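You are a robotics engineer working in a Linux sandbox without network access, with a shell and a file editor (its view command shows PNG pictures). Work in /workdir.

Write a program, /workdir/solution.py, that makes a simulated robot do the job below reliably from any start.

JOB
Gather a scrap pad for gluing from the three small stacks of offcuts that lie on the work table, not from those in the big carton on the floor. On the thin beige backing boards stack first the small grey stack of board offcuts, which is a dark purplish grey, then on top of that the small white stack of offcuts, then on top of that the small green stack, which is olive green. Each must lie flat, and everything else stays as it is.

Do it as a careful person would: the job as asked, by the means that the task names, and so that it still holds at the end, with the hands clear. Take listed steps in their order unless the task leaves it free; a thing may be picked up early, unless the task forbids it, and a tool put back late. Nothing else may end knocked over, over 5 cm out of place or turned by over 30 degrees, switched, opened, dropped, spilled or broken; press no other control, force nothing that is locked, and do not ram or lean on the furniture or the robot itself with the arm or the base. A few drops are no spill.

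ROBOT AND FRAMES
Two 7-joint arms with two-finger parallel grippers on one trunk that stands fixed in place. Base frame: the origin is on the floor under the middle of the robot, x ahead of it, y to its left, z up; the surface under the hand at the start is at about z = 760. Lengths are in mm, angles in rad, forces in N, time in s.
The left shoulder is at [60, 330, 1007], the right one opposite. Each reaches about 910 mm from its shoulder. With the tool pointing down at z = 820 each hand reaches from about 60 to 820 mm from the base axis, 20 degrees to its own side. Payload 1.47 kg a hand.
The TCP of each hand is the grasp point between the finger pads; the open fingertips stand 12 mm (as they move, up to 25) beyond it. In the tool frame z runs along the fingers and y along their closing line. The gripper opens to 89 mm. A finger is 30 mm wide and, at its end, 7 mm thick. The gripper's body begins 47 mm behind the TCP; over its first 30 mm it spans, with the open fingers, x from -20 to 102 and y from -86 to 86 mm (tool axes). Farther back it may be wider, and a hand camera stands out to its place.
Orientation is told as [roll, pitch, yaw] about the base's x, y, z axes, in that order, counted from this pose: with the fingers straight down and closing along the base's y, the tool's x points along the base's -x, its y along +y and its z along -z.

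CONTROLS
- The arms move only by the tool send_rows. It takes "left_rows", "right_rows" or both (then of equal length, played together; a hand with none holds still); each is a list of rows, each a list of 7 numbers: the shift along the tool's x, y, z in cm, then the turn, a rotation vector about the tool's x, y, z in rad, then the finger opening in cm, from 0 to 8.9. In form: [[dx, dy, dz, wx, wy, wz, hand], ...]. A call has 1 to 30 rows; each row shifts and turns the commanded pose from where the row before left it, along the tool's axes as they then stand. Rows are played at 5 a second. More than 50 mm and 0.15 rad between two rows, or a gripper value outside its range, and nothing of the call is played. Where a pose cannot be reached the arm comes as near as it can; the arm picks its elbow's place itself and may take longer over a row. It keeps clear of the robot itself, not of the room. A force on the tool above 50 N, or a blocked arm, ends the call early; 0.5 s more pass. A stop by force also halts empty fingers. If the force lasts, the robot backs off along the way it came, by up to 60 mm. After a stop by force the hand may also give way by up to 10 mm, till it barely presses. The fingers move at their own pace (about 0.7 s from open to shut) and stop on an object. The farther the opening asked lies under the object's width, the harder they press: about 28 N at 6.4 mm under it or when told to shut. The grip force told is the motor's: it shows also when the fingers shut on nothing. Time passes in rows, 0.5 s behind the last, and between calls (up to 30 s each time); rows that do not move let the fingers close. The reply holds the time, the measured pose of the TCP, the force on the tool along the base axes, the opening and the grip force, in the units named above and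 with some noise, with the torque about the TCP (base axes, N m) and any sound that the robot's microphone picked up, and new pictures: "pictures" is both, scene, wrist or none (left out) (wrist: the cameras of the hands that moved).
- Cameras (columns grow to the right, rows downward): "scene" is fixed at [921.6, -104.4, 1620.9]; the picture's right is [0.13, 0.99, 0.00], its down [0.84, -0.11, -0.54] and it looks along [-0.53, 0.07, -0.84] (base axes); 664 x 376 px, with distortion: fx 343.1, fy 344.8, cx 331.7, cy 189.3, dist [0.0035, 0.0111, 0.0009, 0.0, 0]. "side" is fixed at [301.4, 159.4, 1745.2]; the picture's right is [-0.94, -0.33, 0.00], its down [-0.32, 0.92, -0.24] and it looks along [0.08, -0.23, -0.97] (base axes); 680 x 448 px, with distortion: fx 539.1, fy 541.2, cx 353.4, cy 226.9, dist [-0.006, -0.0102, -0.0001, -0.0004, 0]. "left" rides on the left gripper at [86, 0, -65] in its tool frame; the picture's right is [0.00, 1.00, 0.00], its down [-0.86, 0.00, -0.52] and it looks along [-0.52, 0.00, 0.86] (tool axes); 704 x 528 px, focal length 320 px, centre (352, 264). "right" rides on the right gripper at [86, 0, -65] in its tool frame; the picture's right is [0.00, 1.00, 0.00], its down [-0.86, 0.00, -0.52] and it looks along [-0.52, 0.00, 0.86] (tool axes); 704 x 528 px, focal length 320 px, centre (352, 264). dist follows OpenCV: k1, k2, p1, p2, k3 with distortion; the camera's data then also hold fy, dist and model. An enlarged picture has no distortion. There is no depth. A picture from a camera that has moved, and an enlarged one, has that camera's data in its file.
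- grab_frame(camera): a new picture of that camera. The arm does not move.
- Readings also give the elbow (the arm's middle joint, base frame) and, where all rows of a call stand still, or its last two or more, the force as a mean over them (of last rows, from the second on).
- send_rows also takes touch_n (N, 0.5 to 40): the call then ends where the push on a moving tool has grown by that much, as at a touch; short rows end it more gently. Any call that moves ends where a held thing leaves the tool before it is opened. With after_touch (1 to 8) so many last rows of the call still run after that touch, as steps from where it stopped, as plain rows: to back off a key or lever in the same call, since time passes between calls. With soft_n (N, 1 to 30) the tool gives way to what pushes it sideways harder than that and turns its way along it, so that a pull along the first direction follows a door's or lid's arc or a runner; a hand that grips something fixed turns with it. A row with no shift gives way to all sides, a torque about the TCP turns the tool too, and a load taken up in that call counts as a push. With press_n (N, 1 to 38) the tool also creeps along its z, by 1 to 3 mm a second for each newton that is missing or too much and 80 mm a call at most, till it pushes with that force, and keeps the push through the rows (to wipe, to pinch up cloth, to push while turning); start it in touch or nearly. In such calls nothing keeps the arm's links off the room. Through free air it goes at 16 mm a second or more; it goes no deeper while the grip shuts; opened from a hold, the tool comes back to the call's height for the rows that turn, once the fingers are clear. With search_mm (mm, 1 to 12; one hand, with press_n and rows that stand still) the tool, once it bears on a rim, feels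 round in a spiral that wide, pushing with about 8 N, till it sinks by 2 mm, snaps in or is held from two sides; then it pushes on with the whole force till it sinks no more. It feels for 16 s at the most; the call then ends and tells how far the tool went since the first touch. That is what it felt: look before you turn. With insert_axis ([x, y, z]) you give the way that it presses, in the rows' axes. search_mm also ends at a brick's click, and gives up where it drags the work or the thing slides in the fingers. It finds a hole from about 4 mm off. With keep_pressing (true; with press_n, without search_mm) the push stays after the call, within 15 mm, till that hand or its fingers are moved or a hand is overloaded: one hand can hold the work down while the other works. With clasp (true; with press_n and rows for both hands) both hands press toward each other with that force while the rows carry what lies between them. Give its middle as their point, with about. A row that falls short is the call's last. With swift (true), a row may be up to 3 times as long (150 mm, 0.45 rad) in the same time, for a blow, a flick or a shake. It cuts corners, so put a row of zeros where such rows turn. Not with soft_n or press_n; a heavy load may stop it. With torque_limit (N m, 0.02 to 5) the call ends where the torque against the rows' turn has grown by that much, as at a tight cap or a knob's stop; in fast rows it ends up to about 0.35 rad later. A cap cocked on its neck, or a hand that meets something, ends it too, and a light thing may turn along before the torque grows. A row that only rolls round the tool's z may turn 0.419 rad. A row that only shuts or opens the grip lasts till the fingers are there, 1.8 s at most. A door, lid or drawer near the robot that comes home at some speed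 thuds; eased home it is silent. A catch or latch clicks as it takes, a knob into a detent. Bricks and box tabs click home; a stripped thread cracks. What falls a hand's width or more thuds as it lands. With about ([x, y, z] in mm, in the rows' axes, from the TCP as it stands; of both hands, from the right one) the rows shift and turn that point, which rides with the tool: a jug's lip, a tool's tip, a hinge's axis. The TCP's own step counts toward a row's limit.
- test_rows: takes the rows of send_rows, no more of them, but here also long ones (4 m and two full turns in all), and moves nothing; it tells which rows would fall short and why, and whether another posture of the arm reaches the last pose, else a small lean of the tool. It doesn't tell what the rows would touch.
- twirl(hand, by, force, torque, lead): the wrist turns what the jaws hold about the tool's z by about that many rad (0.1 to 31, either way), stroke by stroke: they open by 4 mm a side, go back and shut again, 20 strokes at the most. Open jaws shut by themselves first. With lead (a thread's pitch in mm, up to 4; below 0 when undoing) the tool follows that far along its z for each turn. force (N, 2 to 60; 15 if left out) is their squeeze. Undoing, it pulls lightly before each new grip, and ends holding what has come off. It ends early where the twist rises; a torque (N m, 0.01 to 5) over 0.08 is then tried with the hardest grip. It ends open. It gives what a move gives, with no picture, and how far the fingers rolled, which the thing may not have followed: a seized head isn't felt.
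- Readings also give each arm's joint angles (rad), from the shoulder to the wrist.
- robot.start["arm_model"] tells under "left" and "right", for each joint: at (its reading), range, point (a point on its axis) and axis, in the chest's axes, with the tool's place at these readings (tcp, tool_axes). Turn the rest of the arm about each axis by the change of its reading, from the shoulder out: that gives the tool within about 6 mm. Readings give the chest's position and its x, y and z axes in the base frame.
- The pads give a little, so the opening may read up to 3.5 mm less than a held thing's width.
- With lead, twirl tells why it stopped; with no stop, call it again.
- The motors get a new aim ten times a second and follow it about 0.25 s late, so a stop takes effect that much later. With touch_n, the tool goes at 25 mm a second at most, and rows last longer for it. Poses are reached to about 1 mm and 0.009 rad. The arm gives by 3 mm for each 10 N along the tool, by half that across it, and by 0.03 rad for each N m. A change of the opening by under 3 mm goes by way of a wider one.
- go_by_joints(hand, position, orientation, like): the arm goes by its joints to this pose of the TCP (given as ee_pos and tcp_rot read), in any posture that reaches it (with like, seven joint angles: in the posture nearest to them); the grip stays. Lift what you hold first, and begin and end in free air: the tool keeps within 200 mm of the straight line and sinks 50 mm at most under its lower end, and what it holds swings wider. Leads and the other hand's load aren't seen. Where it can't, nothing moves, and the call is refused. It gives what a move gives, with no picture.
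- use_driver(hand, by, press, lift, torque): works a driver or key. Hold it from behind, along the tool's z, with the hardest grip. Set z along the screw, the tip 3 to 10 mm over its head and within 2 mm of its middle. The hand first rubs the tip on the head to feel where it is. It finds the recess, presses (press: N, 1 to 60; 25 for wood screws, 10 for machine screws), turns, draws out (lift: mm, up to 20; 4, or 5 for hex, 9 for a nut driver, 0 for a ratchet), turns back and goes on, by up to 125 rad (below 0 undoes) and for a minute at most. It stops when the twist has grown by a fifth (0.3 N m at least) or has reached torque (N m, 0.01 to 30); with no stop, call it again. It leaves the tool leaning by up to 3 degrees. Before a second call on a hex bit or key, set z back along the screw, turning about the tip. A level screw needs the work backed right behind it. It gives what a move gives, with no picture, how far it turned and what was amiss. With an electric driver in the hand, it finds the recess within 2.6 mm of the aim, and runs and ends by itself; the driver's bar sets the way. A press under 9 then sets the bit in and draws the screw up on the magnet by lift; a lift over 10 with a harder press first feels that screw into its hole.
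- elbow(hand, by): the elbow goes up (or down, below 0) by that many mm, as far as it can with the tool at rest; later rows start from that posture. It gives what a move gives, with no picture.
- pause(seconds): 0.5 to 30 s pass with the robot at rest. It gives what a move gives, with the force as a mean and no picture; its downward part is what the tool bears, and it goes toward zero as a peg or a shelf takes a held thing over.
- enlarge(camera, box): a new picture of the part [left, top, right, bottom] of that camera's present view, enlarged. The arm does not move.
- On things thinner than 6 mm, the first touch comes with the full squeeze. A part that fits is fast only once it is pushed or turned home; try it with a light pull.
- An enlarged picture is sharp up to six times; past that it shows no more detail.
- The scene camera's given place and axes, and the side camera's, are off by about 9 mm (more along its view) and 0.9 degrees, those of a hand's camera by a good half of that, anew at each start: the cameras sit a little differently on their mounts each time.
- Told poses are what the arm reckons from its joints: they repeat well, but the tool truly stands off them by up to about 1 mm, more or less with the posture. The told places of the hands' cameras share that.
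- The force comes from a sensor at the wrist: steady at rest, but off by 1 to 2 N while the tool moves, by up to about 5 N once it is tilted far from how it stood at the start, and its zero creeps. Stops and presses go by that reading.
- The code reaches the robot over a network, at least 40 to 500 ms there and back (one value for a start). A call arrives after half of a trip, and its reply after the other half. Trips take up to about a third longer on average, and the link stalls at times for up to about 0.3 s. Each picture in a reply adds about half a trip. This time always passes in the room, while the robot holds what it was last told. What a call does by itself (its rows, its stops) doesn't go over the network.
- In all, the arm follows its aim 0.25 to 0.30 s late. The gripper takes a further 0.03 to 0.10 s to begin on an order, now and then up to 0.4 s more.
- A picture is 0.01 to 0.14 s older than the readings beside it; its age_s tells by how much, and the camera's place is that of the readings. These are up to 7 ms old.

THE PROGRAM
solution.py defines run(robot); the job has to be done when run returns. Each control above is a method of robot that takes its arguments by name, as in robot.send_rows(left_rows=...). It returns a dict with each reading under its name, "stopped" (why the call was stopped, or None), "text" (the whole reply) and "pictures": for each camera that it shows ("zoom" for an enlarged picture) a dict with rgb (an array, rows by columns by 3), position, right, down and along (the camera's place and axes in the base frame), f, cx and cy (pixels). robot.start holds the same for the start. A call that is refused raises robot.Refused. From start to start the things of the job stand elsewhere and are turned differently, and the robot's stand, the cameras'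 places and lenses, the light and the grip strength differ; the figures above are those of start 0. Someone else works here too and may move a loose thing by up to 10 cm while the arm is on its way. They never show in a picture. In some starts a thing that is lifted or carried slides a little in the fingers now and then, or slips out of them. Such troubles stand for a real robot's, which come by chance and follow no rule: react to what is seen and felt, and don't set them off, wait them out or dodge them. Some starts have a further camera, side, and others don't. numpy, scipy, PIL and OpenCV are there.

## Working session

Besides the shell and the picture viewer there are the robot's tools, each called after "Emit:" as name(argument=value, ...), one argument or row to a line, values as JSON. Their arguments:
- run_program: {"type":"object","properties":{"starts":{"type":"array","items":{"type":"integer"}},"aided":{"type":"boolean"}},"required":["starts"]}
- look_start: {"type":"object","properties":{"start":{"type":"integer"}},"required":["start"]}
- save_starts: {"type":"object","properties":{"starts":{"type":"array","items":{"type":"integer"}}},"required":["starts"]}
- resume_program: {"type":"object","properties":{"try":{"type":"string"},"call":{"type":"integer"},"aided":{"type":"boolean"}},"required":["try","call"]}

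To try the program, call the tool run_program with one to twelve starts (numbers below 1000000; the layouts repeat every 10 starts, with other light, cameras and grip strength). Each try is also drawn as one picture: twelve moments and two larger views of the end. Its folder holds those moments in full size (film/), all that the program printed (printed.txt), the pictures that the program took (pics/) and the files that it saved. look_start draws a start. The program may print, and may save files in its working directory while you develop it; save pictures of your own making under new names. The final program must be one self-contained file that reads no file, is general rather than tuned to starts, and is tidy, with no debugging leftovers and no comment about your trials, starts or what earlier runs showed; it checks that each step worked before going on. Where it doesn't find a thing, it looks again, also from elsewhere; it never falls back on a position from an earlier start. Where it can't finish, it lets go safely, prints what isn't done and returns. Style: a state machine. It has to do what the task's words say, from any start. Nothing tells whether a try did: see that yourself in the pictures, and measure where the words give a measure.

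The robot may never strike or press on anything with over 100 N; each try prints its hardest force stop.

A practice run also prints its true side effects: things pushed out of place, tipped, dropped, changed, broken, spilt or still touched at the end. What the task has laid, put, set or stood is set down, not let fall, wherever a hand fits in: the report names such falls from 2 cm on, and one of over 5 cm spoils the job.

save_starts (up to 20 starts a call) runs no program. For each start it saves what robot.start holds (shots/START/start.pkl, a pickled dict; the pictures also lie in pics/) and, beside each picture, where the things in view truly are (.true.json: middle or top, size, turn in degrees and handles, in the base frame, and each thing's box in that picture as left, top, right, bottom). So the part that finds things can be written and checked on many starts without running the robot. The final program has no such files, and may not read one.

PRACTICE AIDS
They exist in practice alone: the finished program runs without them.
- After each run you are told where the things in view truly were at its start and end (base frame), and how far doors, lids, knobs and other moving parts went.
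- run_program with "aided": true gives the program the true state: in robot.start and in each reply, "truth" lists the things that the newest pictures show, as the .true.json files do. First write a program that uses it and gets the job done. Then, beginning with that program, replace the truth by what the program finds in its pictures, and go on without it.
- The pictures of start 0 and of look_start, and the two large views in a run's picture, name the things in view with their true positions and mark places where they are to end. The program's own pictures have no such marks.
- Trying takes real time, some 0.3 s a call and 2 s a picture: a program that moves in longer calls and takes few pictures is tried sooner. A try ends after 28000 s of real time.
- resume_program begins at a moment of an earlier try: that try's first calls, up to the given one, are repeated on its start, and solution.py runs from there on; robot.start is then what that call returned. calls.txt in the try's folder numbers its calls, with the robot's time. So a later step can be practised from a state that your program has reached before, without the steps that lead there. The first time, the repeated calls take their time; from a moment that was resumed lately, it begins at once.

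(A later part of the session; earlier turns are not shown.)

Emit:
run_program(
  starts=[40,43],
  aided=true,
)

```text
start 40: the program ran to its end; ended at 995 s after 465 calls; force stops 0; side effects: scrap wad tipped; picture: runs/008_start40/film.png
truly, at the start (base frame, mm): grey board offcut stack middle [456.0, -208.0, 771.0], turned 15.0 degrees; backing board stack middle [665.0, -176.0, 765.0], turned -99.0 degrees; white offcut stack middle [335.0, 111.0, 773.0], turned -179.0 degrees; green offcut stack middle [417.0, -7.0, 771.0], turned 0.0 degrees; white tape roll middle [571.0, -359.0, 821.0], turned -90.0 degrees; black type box lid middle [596.0, -362.0, 800.0], turned -89.0 degrees; key bunch middle [469.0, -344.0, 768.0], turned -108.0 degrees; black type box middle [596.0, -362.0, 785.0], turned -89.0 degrees; key middle [484.0, -275.0, 771.0], turned to 0.0 degrees (shut 0.0, open 40.0); key middle [489.0, -275.0, 768.0], turned to 0.0 degrees (shut 0.0, open 60.0); key middle [495.0, -277.0, 765.0], turned to 0.0 degrees (shut 0.0, open 80.0); key middle [499.0, -281.0, 762.0], turned to 0.0 degrees (shut 0.0, open 100.0); red bottle cap middle [420.0, -388.0, 767.0], turned -90.0 degrees; black roller case lid middle [668.0, -457.0, 815.0], turned -89.0 degrees; white paper slip middle [416.0, -346.0, 760.0], its own corners [[388.0, -315.0, 760.0], [375.0, -349.0, 760.0], [444.0, -377.0, 760.0], [458.0, -343.0, 760.0]], 100% lying open; paper clip middle [424.0, -290.0, 761.0], turned -150.0 degrees
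truly, at the end (base frame, mm): grey board offcut stack middle [666.0, -176.0, 781.0], turned -9.0 degrees; backing board stack middle [665.0, -176.0, 765.0], turned -99.0 degrees; white offcut stack middle [663.0, -176.0, 805.0], turned 172.0 degrees; green offcut stack middle [579.0, -158.0, 803.0], turned -98.0 degrees; pink invoice sheet 01251 middle [342.0, 396.0, 784.0], its own corners [[267.0, 556.0, 785.0], [172.0, 363.0, 765.0], [417.0, 236.0, 785.0], [515.0, 429.0, 783.0]], 100% lying open; red rag middle [278.0, -383.0, 770.0], its own corners [[264.0, -312.0, 762.0], [270.0, -454.0, 762.0], [299.0, -449.0, 765.0], [297.0, -317.0, 766.0]], 68% lying open; flowered rag middle [352.0, -397.0, 759.0], its own corners [[313.0, -313.0, 767.0], [308.0, -446.0, 707.0], [385.0, -444.0, 698.0], [387.0, -313.0, 763.0]], 55% lying open; yellow invoice sheet 01251 middle [359.0, 296.0, 784.0], its own corners [[250.0, 434.0, 784.0], [198.0, 225.0, 777.0], [468.0, 158.0, 785.0], [520.0, 367.0, 785.0]], 100% lying open; pink invoice sheet 01252 middle [350.0, 566.0, 784.0], its own corners [[210.0, 673.0, 780.0], [212.0, 457.0, 779.0], [490.0, 459.0, 785.0], [489.0, 675.0, 785.0]], 100% lying open; red bottle cap middle [420.0, -388.0, 767.0], turned -90.0 degrees; pink invoice sheet 01253 middle [390.0, 562.0, 784.0], its own corners [[249.0, 668.0, 784.0], [252.0, 452.0, 784.0], [531.0, 456.0, 784.0], [528.0, 672.0, 784.0]], 100% lying open; pink invoice sheet 01254 middle [393.0, 563.0, 784.0], its own corners [[251.0, 668.0, 784.0], [256.0, 452.0, 784.0], [535.0, 458.0, 784.0], [530.0, 674.0, 784.0]], 100% lying open; pink invoice sheet 01255 middle [394.0, 564.0, 784.0], its own corners [[252.0, 669.0, 784.0], [257.0, 453.0, 784.0], [536.0, 459.0, 784.0], [531.0,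 675.0, 784.0]], 100% lying open; pink invoice sheet 01256 middle [395.0, 563.0, 783.0], its own corners [[253.0, 667.0, 783.0], [258.0, 451.0, 783.0], [537.0, 459.0, 783.0], [532.0, 675.0, 783.0]], 100% lying open; yellow invoice sheet 01252 middle [390.0, 292.0, 784.0], its own corners [[258.0, 409.0, 784.0], [243.0, 194.0, 784.0], [522.0, 175.0, 784.0], [537.0, 390.0, 784.0]], 100% lying open; yellow invoice sheet 01253 middle [389.0, 290.0, 784.0], its own corners [[259.0, 409.0, 784.0], [241.0, 194.0, 784.0], [519.0, 171.0, 784.0], [537.0, 386.0, 784.0]], 100% lying open
truly, parts that move: key turns from 0 (shut) to 40 (open) degrees: 0 at the start, 0 to 0 on the way, 0 at the end; key turns from 0 (shut) to 60 (open) degrees: 0 at the start, 0 to 0 on the way, 0 at the end; key turns from 0 (shut) to 80 (open) degrees: 0 at the start, 0 to 0 on the way, 0 at the end; key turns from 0 (shut) to 100 (open) degrees: 0 at the start, 0 to 0 on the way, 0 at the end; blue case lid turns from 0 (shut) to 110 (open) degrees: -0 at the start, -0 to -0 on the way, -0 at the end
70 The grey stack slipped out of the fingers.
133 The grey stack slipped out of the fingers.
214 The grey stack lies on the pad.
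240 The white stack slipped out of the fingers.
305 The white stack slipped out of the fingers.
383 The white stack lies on the pad.
415 The green stack slipped out of the fingers.
456 The green stack is not where it was.
466 The green stack is not where it was.
485 The fingers met something on the way down to the green stack.
496 The green stack is not where it was.
507 The green stack is not where it was.
528 The fingers met something on the way down to the green stack.
547 The fingers met something on the way down to the green stack.
562 The green stack is not where it was.
574 The green stack is not where it was.
595 The fingers met something on the way down to the green stack.
606 The green stack is not where it was.
616 The green stack is not where it was.
632 The green stack is not where it was.
644 The green stack is not where it was.
666 The fingers met something on the way down to the green stack.
685 The fingers met something on the way down to the green stack.
706 The fingers met something on the way down to the green stack.
727 The fingers met something on the way down to the green stack.
747 The fingers met something on the way down to the green stack.
758 The green stack is not where it was.
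779 The fingers met something on the way down to the green stack.
799 The fingers met something on the way down to the green stack.
810 The green stack is not where it was.
831 The fingers met something on the way down to the green stack.
851 The fingers met something on the way down to the green stack.
863 The green stack is not where it was.
885 The fingers met something on the way down to the green stack.
906 The fingers met something on the way down to the green stack.
926 The fingers met something on the way down to the green stack.
939 The green stack is not where it was.
959 The fingers met something on the way down to the green stack.
978 The fingers met something on the way down to the green stack.
989 The green stack is not where it was.
995 Not done: the green stack is not on the pad.

start 43: the program ran to its end; ended at 510 s after 239 calls; force stops 0; side effects: scrap wad tipped; picture: runs/008_start43/film.png
truly, at the start (base frame, mm): grey board offcut stack middle [354.0, -123.0, 771.0], turned -176.0 degrees; backing board stack middle [747.0, -146.0, 765.0], turned 81.0 degrees; white offcut stack middle [361.0, 36.0, 773.0], turned 79.0 degrees; green offcut stack middle [549.0, 87.0, 771.0], turned -60.0 degrees; white tape roll middle [621.0, -359.0, 821.0], turned -90.0 degrees; key middle [534.0, -275.0, 771.0], turned to 0.0 degrees (shut 0.0, open 40.0); key middle [539.0, -275.0, 768.0], turned to 0.0 degrees (shut 0.0, open 60.0); key middle [545.0, -277.0, 765.0], turned to 0.0 degrees (shut 0.0, open 80.0); key middle [549.0, -281.0, 762.0], turned to 0.0 degrees (shut 0.0, open 100.0); key bunch middle [518.0, -345.0, 768.0], turned -108.0 degrees; black type box lid middle [646.0, -362.0, 800.0], turned -89.0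 degrees; paper clip middle [473.0, -290.0, 761.0], turned -150.0 degrees; white paper slip middle [466.0, -346.0, 760.0], its own corners [[438.0, -315.0, 760.0], [425.0, -349.0, 760.0], [494.0, -377.0, 760.0], [508.0, -343.0, 760.0]], 100% lying open; red bottle cap middle [470.0, -388.0, 767.0], turned -90.0 degrees; black type box middle [646.0, -362.0, 785.0], turned -89.0 degrees; black rag middle [360.0, -278.0, 772.0], its own corners [[291.0, -325.0, 763.0], [431.0, -321.0, 764.0], [424.0, -230.0, 761.0], [287.0, -239.0, 757.0]], 67% lying open
truly, at the end (base frame, mm): grey board offcut stack middle [746.0, -146.0, 781.0], turned 171.0 degrees; backing board stack middle [747.0, -146.0, 765.0], turned 81.0 degrees; white offcut stack middle [743.0, -148.0, 805.0], turned -8.0 degrees; green offcut stack middle [750.0, -95.0, 802.0], turned -93.0 degrees; pink invoice sheet 01251 middle [392.0, 396.0, 784.0], its own corners [[317.0, 556.0, 785.0], [222.0, 363.0, 765.0], [467.0, 236.0, 785.0], [565.0, 429.0, 783.0]], 100% lying open; red rag middle [328.0, -383.0, 770.0], its own corners [[314.0, -312.0, 762.0], [320.0, -454.0, 762.0], [349.0, -449.0, 765.0], [347.0, -317.0, 766.0]], 68% lying open; flowered rag middle [402.0, -397.0, 759.0], its own corners [[363.0, -313.0, 767.0], [358.0, -446.0, 707.0], [435.0, -444.0, 698.0], [436.0, -313.0, 763.0]], 55% lying open; pink invoice sheet 01252 middle [400.0, 566.0, 784.0], its own corners [[260.0, 673.0, 780.0], [262.0, 457.0, 779.0], [541.0, 459.0, 785.0], [539.0, 675.0, 785.0]], 100% lying open; yellow invoice sheet 01251 middle [409.0, 296.0, 784.0], its own corners [[300.0, 434.0, 784.0], [248.0, 225.0, 777.0], [518.0, 158.0, 785.0], [570.0, 367.0, 785.0]], 100% lying open; pink invoice sheet 01253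 middle [440.0, 562.0, 784.0], its own corners [[299.0, 667.0, 784.0], [303.0, 452.0, 784.0], [581.0, 456.0, 784.0], [578.0, 672.0, 784.0]], 100% lying open; red bottle cap middle [470.0, -388.0, 767.0], turned -90.0 degrees; pink invoice sheet 01254 middle [443.0, 563.0, 784.0], its own corners [[301.0, 667.0, 784.0], [306.0, 452.0, 784.0], [585.0, 458.0, 784.0], [580.0, 674.0, 784.0]], 100% lying open; yellow invoice sheet 01252 middle [440.0, 292.0, 784.0], its own corners [[308.0, 409.0, 784.0], [293.0, 194.0, 784.0], [572.0, 174.0, 784.0], [587.0, 390.0, 784.0]], 100% lying open; yellow invoice sheet 01253 middle [439.0, 290.0, 784.0], its own corners [[309.0, 409.0, 784.0], [291.0, 193.0, 784.0], [569.0, 171.0, 784.0], [587.0, 386.0, 784.0]], 100% lying open; black rag middle [360.0, -278.0, 772.0], its own corners [[291.0, -325.0, 763.0], [431.0, -321.0, 764.0], [424.0, -230.0, 761.0], [287.0, -239.0, 757.0]], 67% lying open; yellow invoice sheet 01254 middle [439.0, 289.0, 784.0], its own corners [[310.0, 409.0, 784.0], [290.0, 194.0, 784.0], [568.0, 168.0, 784.0], [588.0, 384.0, 784.0]], 100% lying open
truly, parts that move: key turns from 0 (shut) to 40 (open) degrees: 0 at the start, 0 to 0 on the way, 0 at the end; key turns from 0 (shut) to 60 (open) degrees: 0 at the start, 0 to 0 on the way, 0 at the end; key turns from 0 (shut) to 80 (open) degrees: 0 at the start, 0 to 0 on the way, 0 at the end; key turns from 0 (shut) to 100 (open) degrees: 0 at the start, 0 to 0 on the way, 0 at the end; blue case lid turns from 0 (shut) to 110 (open) degrees: -0 at the start, -0 to -0 on the way, -0 at the end; key turns from 0 (shut) to 40 (open) degrees: 0 at the start, 0 to 0 on the way, 0 at the end; key turns from 0 (shut) to 80 (open) degrees: 0 at the start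, 0 to 0 on the way, 0 at the end
52 The grey stack is not where it was.
79 The grey stack slipped out of the fingers.
165 The grey stack lies on the pad.
192 The white stack slipped out of the fingers.
266 The white stack lies on the pad.
289 The green stack slipped out of the fingers.
346 The green stack slipped out of the fingers.
372 The green stack was not found.
408 The green stack was not found.
450 The green stack was not found.
495 The green stack was not found.
510 Not done: the green stack is not on the pad.
```

```bash
cd /workdir; ls; ls dev runs; wc -l dev/core.py; cat dev/build.py
```

```text
dev
pics
runs
shots
solution.py
start0
dev:
a.png
build.py
chk.py
collect_survey.py
core.py
core_v1.py
data.py
faults.py
kin.py
m_left.png
m_right.png
m_scene.png
m_side.png
montage.py
mounts.pkl
replay.py
sheet.py
shim.py
show.py
t1.py
t2.py
t3.py
t4.py
t5.py
t6.py
tex.py
tex2.py
vis.py

runs:
002_start2
003_start20
003_start21
003_start22
003_start23
003_start24
003_start25
003_start26
003_start27
003_start28
003_start29
004_start30
005_start30
005_start31
005_start32
006_start32
006_start33
006_start34
006_start35
007_start36
007_start37
007_start38
007_start39
008_start40
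008_start43
1016 dev/core.py
import sys
s=open('/workdir/dev/core.py').read()
for extra in sys.argv[1:]: s+=open('/workdir/dev/%s.py'%{'dbg':'shim'}.get(extra,extra)).read()
compile(s,'solution.py','exec'); open('/workdir/solution.py','w').write(s)
```

```bash
cd /workdir; sed -n 1,430p dev/core.py
```

```text
"""Stack the grey, white and green offcuts, in that order, on the backing boards.

A hand camera tours the table and is calibrated from those pictures. The four things are found as
boxes of known size and colour. Each stack is then looked at from close by, gripped across its
width, carried low, set down by touch and inspected. Lengths are in mm, angles in rad.
"""
import itertools
from collections import namedtuple
from enum import Enum, auto

import cv2
import numpy as np
from scipy import ndimage
from scipy.optimize import least_squares, linprog
from scipy.spatial.transform import Rotation

# size: length, width, height. tone: brightness, red - green and green - blue, with the table as 1.
# fringe: how far the ragged sheets stand out of the size.
Look = namedtuple("Look", "size tone fringe")
THINGS = {
    "backing": Look((190.0, 88.0, 10.0), (0.62, 0.04, 0.13), 0.4),
    "grey": Look((130.0, 70.0, 22.0), (0.38, 0.05, 0.0), 1.7),
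    "white": Look((110.0, 70.0, 26.0), (0.88, 0.015, 0.0), 0.8),
    "green": Look((100.0, 80.0, 22.0), (0.38, 0.02, 0.15), 1.1),
}
ORDER = list(THINGS)

TABLE_Z = 760.0
AREA = (160.0, -520.0, 1080.0, 400.0)  # the part of the table that is searched: x0, y0, x1, y1
MAP_CELL = 3.0

OPEN = 89.0
FINGERS_DOWN = np.diag([-1.0, 1.0, -1.0])
TOOL_LENGTH, WRIST_OFFSET, ARM_LENGTH = 247.0, 76.0, 643.0
ELBOW_UP = [0.5, 0.2, 0.0, 1.7, 0.0, 1.2, 0.0]  # joint angles of either arm

TRAVEL_Z = 970.0  # an empty hand passes well over everything on the table at this height
TOUR_Z = 1060.0
# The right hand's tour (x, y, heading, lean; angles in degrees). The left hand's is its mirror image.
TOUR = [(400, -40, 180, 17), (600, -170, 170, 14), (580, -30, 90, 12),
        (760, -130, 10, 28), (560, 0, 10, 8), (480, -150, -70, 12)]
TIP_CLEARANCE = 3.0  # of the shut fingertips over the underside of a stack
CARRY_HEIGHT = 46.0  # of a carried stack's underside over the table
PASSING_GAP = 14.0  # between a carried stack and the stacks it passes over
TOUCH_N = 5.0
MAX_SURVEYS, MAX_PLANS = 20, 40


# ---------------------------------------------------------------- geometry

def frame(rotation, position):
    pose = np.eye(4)
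    pose[:3, :3], pose[:3, 3] = rotation, position
    return pose


def nudge(vector):
    """The pose made of a shift and a rotation vector."""
    return frame(Rotation.from_rotvec(vector[3:]).as_matrix(), vector[:3])


def level_pose(x=0.0, y=0.0, z=0.0, yaw=0.0):
    cos, sin = np.cos(yaw), np.sin(yaw)
    return np.array([[cos, -sin, 0, x], [sin, cos, 0, y], [0, 0, 1, z], [0, 0, 0, 1]])


def raised(pose, height):
    return level_pose(z=height) @ pose


def apply(pose, points):
    return np.asarray(points, float) @ pose[:3, :3].T + pose[:3, 3]


def wrap(angle):
    return (angle + np.pi) % (2 * np.pi) - np.pi


def tool_pose(position, heading, lean):
    """Heading is the way that the camera's side of the hand faces; the fingers lean that way too."""
    return frame(Rotation.from_euler("ZY", [heading + np.pi, lean]).as_matrix() @ FINGERS_DOWN, position)


def tip_reach(opening):
    """How far the fingertips, which swing on links, stand beyond the TCP."""
    return np.sqrt(55.0 ** 2 - (35.5 - (OPEN - opening) / 2) ** 2) - 30.0


class Box:
    """One of the four things, with its length along the x of its pose."""

    def __init__(self, name, pose):
        self.name, self.pose = name, pose
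        self.half = np.array(THINGS[name].size) / 2
        self.centre = pose[:3, 3]
        self.yaw = np.arctan2(pose[1, 0], pose[0, 0])
        self.tilt = np.arccos(min(1.0, pose[2, 2]))
        self.bottom, self.top = self.centre[2] - self.half[2], self.centre[2] + self.half[2]

    def local(self, points):
        return (points - self.centre) @ self.pose[:3, :3]

    def covers(self, points, margin=0.0):
        """Which points lie over or under the box."""
        return np.all(np.abs(self.local(points)[..., :2]) < self.half[:2] + margin, axis=-1)

    def hides(self, eye, points):
        """Which points the box hides from the eye."""
        start = self.local(eye)
        way = self.local(points) - start + 1e-9
        crossings = (np.array([-1, 1])[:, None, None] * (self.half + (2.5, 2.5, -0.5)) - start) / way
        enter, leave = crossings.min(0).max(-1), crossings.max(0).min(-1)
        return (enter < leave) & (enter < 1)

    def grid(self, inset, z):
        """Points spread over the top (z = 1) or the underside (z = -1)."""
        x, y = self.half[:2] - inset
        return apply(self.pose, np.mgrid[-x:x:17j, -y:y:9j, z:z:1j].reshape(3, -1).T * (1, 1, self.half[2]))

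    def offset(self, other):
        """How far the top is from that of the other box, at the most."""
        return np.linalg.norm(self.grid(0, 1) - other.grid(0, 1), axis=1).max()

    def lies_on(self, base):
        """Whether the box lies flat on the base, and near its middle."""
        x, y, _ = np.abs(base.local(self.centre))
        along = 10 + base.half[0] - self.half[0]
        return x < along and y < 12 and abs(self.bottom - base.top) < 3 and self.tilt < np.radians(2)

    def settled(self, others):
        """The box as it would come to rest here, on the table and on the others."""
        level = Box(self.name, level_pose(*self.centre, self.yaw))
        points = level.grid(4, -1)
        ground = np.full(len(points), TABLE_Z)
        for other in others:
            ground = np.maximum(ground, np.where(other.covers(points), other.top, TABLE_Z))
        plane = np.c_[np.ones(len(points)), level.local(points)[:, :2]]
        z, slope_x, slope_y = linprog([1, 0, 0], A_ub=-plane, b_ub=-ground, bounds=(None, None)).x
        rest = nudge([0, 0, 0, np.arctan(slope_y), -np.arctan(slope_x), 0])
        return Box(self.name, level_pose(*self.centre[:2], z + self.half[2], self.yaw) @ rest)


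# ---------------------------------------------------------------- pictures

def sample(image, pixels):
    return cv2.remap(image, pixels.astype(np.float32), None, cv2.INTER_LINEAR)


class View:
    """A hand camera's picture, with colours relative to the table and the hand masked out."""

    def __init__(self, picture, tool, opening, mount):
        axes = np.column_stack([picture[key] for key in ("right", "down", "along")])
        self.told = frame(Rotation.from_matrix(axes).as_matrix(), picture["position"])
        self.lens = np.array([[picture["f"], 0, picture["cx"] - 0.5],
                              [0, picture["f"], picture["cy"] - 0.5], [0, 0, 1]])
        self.rgb = np.asarray(picture["rgb"], np.uint8)
        self.tool, self.opening = tool, opening
        pixels = self.rgb[::4, ::4].reshape(-1, 3).astype(np.float32)
        plain = pixels[np.ptp(pixels, axis=1) <= 0.2 * pixels.max(1)]
        bright = plain[plain.mean(1) >= 0.75 * np.percentile(plain.mean(1), 97)]
        self.colour = self.rgb / np.maximum(np.median(bright, axis=0), 1)
        self.log = np.log(self.colour + 0.15)
        self.set_mount(mount)

    def set_mount(self, mount):
        """Mount is the camera's true pose within its told one, or None while that is unknown."""
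        pose = self.told if mount is None else self.told @ mount
        self.eye = pose[:3, 3]
        self.projection = self.lens @ np.linalg.inv(pose)[:3]
        gap, tip = self.opening / 2, tip_reach(self.opening)
        finger = [(15, gap, tip), (15, gap + 8, tip), (16, gap, -47), (16, gap + 22, -47)]
        links = [(18, gap, tip - 55), (18, gap + 35, tip - 55), (18, 0, -47), (18, 86, -47)]
        body = [(24, 0, -44), (24, 60, -44), (36, 0, -66), (36, 60, -66)]
        hand = np.zeros(self.rgb.shape[:2], np.uint8)
        for part, side in itertools.product((finger, links, body), (-1, 1)):
            corners = apply(self.tool, [(k * x, side * y, z) for x, y, z in part for k in (-1, 1)])
            cv2.fillConvexPoly(hand, cv2.convexHull(self.project(corners).astype(np.int32)), 1)
        hand[[0, -1]] = hand[:, [0, -1]] = 1
        self.clear = 1 - cv2.dilate(hand, np.ones((51, 51) if mount is None else (11, 11), np.uint8))

    def project(self, points):
        image = apply(self.projection, points)
        return image[..., :2] / np.maximum(image[..., 2:], 1.0)

    def sees(self, points, others):
        seen = sample(self.clear, self.project(points)[None])[0] > 0
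        for other in others:
            seen &= ~other.hides(self.eye, points)
        return seen

    def homography(self, z, cell, area):
        return self.projection @ np.array([[0, cell, area[0]], [cell, 0, area[1]], [0, 0, z], [0, 0, 1]])

    def from_above(self, image, z, cell, area=AREA):
        """The image laid on the plane at height z (rows along x, columns along y), and where it is valid."""
        matrix = self.homography(z, cell, area)
        size = round((area[3] - area[1]) / cell), round((area[2] - area[0]) / cell)
        flags = cv2.INTER_LINEAR | cv2.WARP_INVERSE_MAP
        ahead = matrix[2, 0] * np.arange(size[0]) + matrix[2, 1] * np.arange(size[1])[:, None] + matrix[2, 2] > 0
        seen = cv2.warpPerspective(self.clear, matrix, size, flags=flags) * ahead
        return cv2.warpPerspective(image, matrix, size, flags=flags, borderMode=cv2.BORDER_REPLICATE), seen


def matched_rays(views):
    """Features that two views share: both views' told poses and both rays in camera axes."""
    sift = cv2.SIFT_create(3000, contrastThreshold=0.015)
    features = []
    for view in views:
        image, seen = view.from_above(cv2.cvtColor(view.rgb, cv2.COLOR_RGB2GRAY), TABLE_Z, 1.0)
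        keys, descriptors = sift.detectAndCompute(image, cv2.erode(seen, np.ones((15, 15))))
        if len(keys) > 1:
            spots = np.array([(key.pt[0] - 0.25, key.pt[1] - 0.25, 1) for key in keys])
            rays = spots @ (np.linalg.inv(view.lens) @ view.homography(TABLE_Z, 1.0, AREA)).T
            features.append((view.told, spots, rays / np.linalg.norm(rays, axis=1, keepdims=True), descriptors))
    poses, rays = [], []
    for (pose_a, spots_a, rays_a, a), (pose_b, spots_b, rays_b, b) in itertools.combinations(features, 2):
        for best, second in cv2.BFMatcher().knnMatch(a, b, k=2):
            i, j = best.queryIdx, best.trainIdx
            if best.distance < 0.75 * second.distance and np.linalg.norm(spots_a[i] - spots_b[j]) < 60:
                poses.append((pose_a, pose_b))
                rays.append((rays_a[i], rays_b[j]))
    return np.array(poses), np.array(rays)


def calibrate(views):
    """The camera's mount that makes matched rays meet, most of them on the table; None if too few do."""
    told, rays = matched_rays(views)
    if len(rays) < 150:
        return None
    spread = np.array([5, 5, 5, 0.01, 0.01, 0.01])

    def residuals(mount, table_weight):
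        poses = told @ nudge(mount)
        ways, eyes = np.einsum("nkij,nkj->nki", poses[..., :3, :3], rays), poses[..., :3, 3]
        normal, baseline = np.cross(ways[:, 0], ways[:, 1]), eyes[:, 1] - eyes[:, 0]
        sine = np.linalg.norm(normal, axis=1) + 1e-9
        depth = np.sum(np.cross(baseline, ways[:, 1]) * normal, 1) / sine ** 2
        height = eyes[:, 0, 2] + depth * ways[:, 0, 2] - TABLE_Z
        return np.r_[np.sum(baseline * normal, 1) / sine, table_weight * height * sine, mount / spread]

    mount = np.zeros(6)
    for scale, table_weight in ((4.0, 0), (1.0, 0), (0.6, 1)):
        mount = least_squares(residuals, mount, args=(table_weight,), loss="cauchy", f_scale=scale, x_scale=spread).x
    meeting = np.abs(residuals(mount, 0)[:len(rays)]) < 1
    return nudge(mount) if meeting.mean() > 0.5 else None


def clutter_map(views, boxes):
    """Map cells that show neither bare table nor one of the boxes."""
    bare = False
    for view in views:
        colour, seen = view.from_above(cv2.blur(view.colour, (3, 3)), TABLE_Z, MAP_CELL)
        bare = bare | (seen > 0) & (colour.mean(-1) > 0.6) & (np.ptp(colour, axis=-1) < 0.07)
    rows, columns = np.indices(bare.shape) * MAP_CELL
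    points = np.dstack([AREA[0] + rows, AREA[1] + columns, np.full(bare.shape, TABLE_Z)])
    for box in boxes:
        bare |= box.covers(points, 5)
    return ndimage.binary_opening(~bare, np.ones((2, 2)))


# ---------------------------------------------------------------- finding the boxes

# How far a fit may move a box along and about its own axes.
SLIDING = (30, 30, 0.01, 1e-4, 1e-4, 0.3)
TUMBLING = (30, 30, 10, 0.2, 0.2, 0.3)
ACROSS = np.arange(-14, 14.01, 0.4)  # offsets at which an edge is looked for

# support: for each side (-x, +x, -y, +y) the part of it that shows as an edge; nan where out of sight.
Fit = namedtuple("Fit", "box support")


def edge_pieces(box, view, others):
    """Short pieces of the box's edges in sight: side, points, normal of the sight plane, flank depth."""
    eye = box.local(view.eye)
    for side, (axis, sign) in enumerate(itertools.product((0, 1), (-1, 1))):
        along, outward = np.eye(3)[1 - axis], sign * np.eye(3)[axis]
        reach = box.half[1 - axis] - 5
        count = round(reach / 11)
        top = outward * box.half[axis] + (0, 0, box.half[2])
        sight = eye - top
        flank = 2 * box.half[2] * sign * sight[axis] / np.hypot(sight[axis], sight[2])
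        edges = [(top, THINGS[box.name].fringe, 0) if flank <= 0 else (top * (1, 1, -1), -0.5, 0)]
        if flank > 5:
            edges.append((top, 2.5, flank))
        for middle, outset, depth in edges:
            normal = np.cross(along, eye - middle)
            normal *= np.sign(normal @ outward) / np.linalg.norm(normal)
            points = middle + outset * normal + np.linspace(-reach, reach, 8 * count)[:, None] * along
            seen = view.sees(apply(box.pose, points), others)
            for piece in points.reshape(count, 8, 3)[seen.reshape(count, 8).all(1)]:
                yield side, piece, normal, depth


def edge_evidence(box, view, others):
    """For each piece: side, shift across it per motion of the box, colour steps across it, flank depth, weight."""
    pieces = list(edge_pieces(box, view, others))
    if not pieces:
        return None
    sides, points, normals, flanks = map(np.array, zip(*pieces))
    shape = len(pieces), 8, len(ACROSS)
    probes = apply(box.pose, points[:, :, None] + ACROSS[:, None] * normals[:, None, None])
    profiles = sample(view.log, view.project(probes).reshape(-1, len(ACROSS), 2)).reshape(*shape, 3).mean(1)
    seen = view.sees(probes[:, [0, -1]].reshape(-1, 3), others).reshape(len(pieces), 2, -1).all(1)
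    sharp, soft = (ndimage.gaussian_filter1d(profiles, blur, axis=1, order=1, mode="nearest") for blur in (1.5, 6))
    steps = np.linalg.norm(sharp - soft, axis=2) * seen
    steps *= steps >= ndimage.maximum_filter1d(steps, 3, axis=1)
    middles = points.mean(1)
    nearness = 200 / np.maximum(np.linalg.norm(middles - box.local(view.eye), axis=1), 150)
    return sides, np.c_[normals, np.cross(middles, normals)], steps, flanks, nearness


def evidence_in(views, box, others):
    evidence = [found for found in (edge_evidence(box, view, others) for view in views) if found]
    return list(map(np.concatenate, zip(*evidence)))


def as_seen(box, views, others, slack=3.0):
    """The box where it is, with the support that the views give its sides."""
    evidence = evidence_in(views, box, others)
    support = np.full(4, np.nan)
    if evidence:
        sides, _, steps, _, _ = evidence
        shown = np.clip(steps[:, np.abs(ACROSS) < slack].max(1) / 0.03, 0, 1)
        for side in set(sides):
            support[side] = shown[sides == side].mean()
    return Fit(box, support)


def fit(box, views, others, freedom=SLIDING):
    """Draw the box's edges onto the edges in the views."""
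    stiffness, moved = 1 / np.square(freedom), np.zeros(6)
    for width in (6, 4, 3, 2, 1.5):
        evidence = evidence_in(views, box, others)
        if not evidence:
            break
        _, jacobian, steps, flanks, nearness = evidence
        strength = (steps > 0.008) * (steps / (steps + 0.08)) ** 2
        trust = nearness * np.where(flanks > 0, np.clip(flanks / (3 * width) - 0.5, 0, 0.5), 1)
        motion = np.zeros(6)
        for _ in range(5):
            pull = strength * np.exp(-0.5 * ((ACROSS - (jacobian @ motion)[:, None]) / width) ** 2)
            weighted = jacobian.T * trust / (pull.sum(1) + 0.01)
            motion = np.linalg.solve(weighted * pull.sum(1) @ jacobian + np.diag(stiffness),
                                     weighted @ (pull @ ACROSS) - stiffness * moved)
        moved += motion
        box = Box(box.name, box.pose @ nudge(motion))
    return as_seen(box, views, others)


def colour_match(name, rgb):
    tone = np.stack([rgb.mean(-1), rgb[..., 0] - rgb[..., 1], rgb[..., 1] - rgb[..., 2]], -1)
    return 1 / (1 + np.sum(((tone - THINGS[name].tone) / (0.25, 0.035, 0.06)) ** 2, -1) ** 2)


def has_its_colour(box, views):
    """Judged by the darker half of the top, as the rest may be glare, or by all of it, as it may mirror the hand."""
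    points = box.grid(8, 1)
    for view in views:
        seen = view.sees(points, [])
        if seen.sum() >= 20:
            colours = sample(view.colour, view.project(points[seen])[None])[0]
            darker = colours[np.argsort(colours.mean(1))[:len(colours) // 2]]
            if colour_match(box.name, np.array([darker.mean(0), colours.mean(0)])).max() > 0.3:
                return True
    return False


def convincing(found, sides=4):
    support = found.support[~np.isnan(found.support)]
    return len(support) >= sides and support.min() > 0.38 and support.mean() > 0.76


def edge_field(views, z, cell, area):
    """Edges on the plane at height z (as squared complex gradients), and its glare-free colour."""
    field, count, darkest = 0, 0, None
    for view in views:
        image, seen = view.from_above(view.log, z, cell / 2, area)
        image = cv2.GaussianBlur(image, (0, 0), 1.2)[::2, ::2]
        seen = cv2.erode(seen, np.ones((7, 7)))[::2, ::2]
        square = np.mean((cv2.Sobel(image, -1, 0, 1) + 1j * cv2.Sobel(image, -1, 1, 0)) ** 2, -1)
        field, count = field + seen * square / (np.abs(square) + 0.15 ** 2), count + seen
        image[seen == 0] = 9
        darkest = image if darkest is None else np.where((image.sum(-1) < darkest.sum(-1))[..., None], image, darkest)
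    known = (count > 0).astype(np.float32)
    patch = (round(45 / cell),) * 2
    colour = cv2.blur((np.exp(darkest) - 0.15) * known[..., None], patch) / (cv2.blur(known, patch)[..., None] + 1e-4)
    return field / (count + 0.3), colour


def candidates(name, views, level, area, cell=2.0):
    """The level poses, standing at that height, whose outline and colour fit best."""
    length, width, height = THINGS[name].size
    field, colour = edge_field(views, level + height, cell, area)
    best, best_yaw = np.zeros(field.shape), np.zeros(field.shape)
    radius = round(length / cell / 2)
    for yaw in np.radians(np.arange(0, 180, 4)):
        along, across = np.array([np.sin(yaw), np.cos(yaw)]) / cell, np.array([np.cos(yaw), -np.sin(yaw)]) / cell
        facing = np.real(field * np.exp(-2j * yaw)).astype(np.float32)
        score = 1
        for response, run, out in ((-facing, along * length, across * width), (facing, across * width, along * length)):
            stroke = np.zeros((2 * radius + 1,) * 2, np.float32)
            cv2.line(stroke, *(np.round(radius + k * run).astype(int).tolist() for k in (-0.45, 0.45)), 1.0)
            lines = cv2.dilate(cv2.filter2D(response, -1, stroke / stroke.sum()), np.ones((3, 3)))
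            for k in (-0.5, 0.5):
                score = score * (0.1 + cv2.warpAffine(lines, np.c_[np.eye(2), k * out], lines.shape[::-1]).clip(0, 1))
        best_yaw[score > best] = yaw
        best = np.maximum(best, score)
    best = best ** 0.25 * (0.15 + colour_match(name, colour))
    for _ in range(4):
        row, column = np.unravel_index(best.argmax(), best.shape)
        yield Box(name, level_pose(area[0] + row * cell, area[1] + column * cell, level + height / 2, best_yaw[row, column]))
        cv2.circle(best, (int(column), int(row)), round(14 / cell), 0, -1)


def best_of(fits, views, sides=4):
    good = [found for found in fits if convincing(found, sides) and has_its_colour(found.box, views)]
    return max(good, key=lambda found: np.nan_to_num(found.support, nan=0.7).mean()).box if good else None


def area_around(box, radius=200):
    x, y, _ = np.round(box.centre)
    return x - radius, y - radius, x + radius, y + radius


def find_again(box, views, others, sides=4):
    """The box at its height: where it was, or else shifted a little way; None if neither."""
    found = fit(box, views, others)
    if convincing(found, sides):
        return found.box
```

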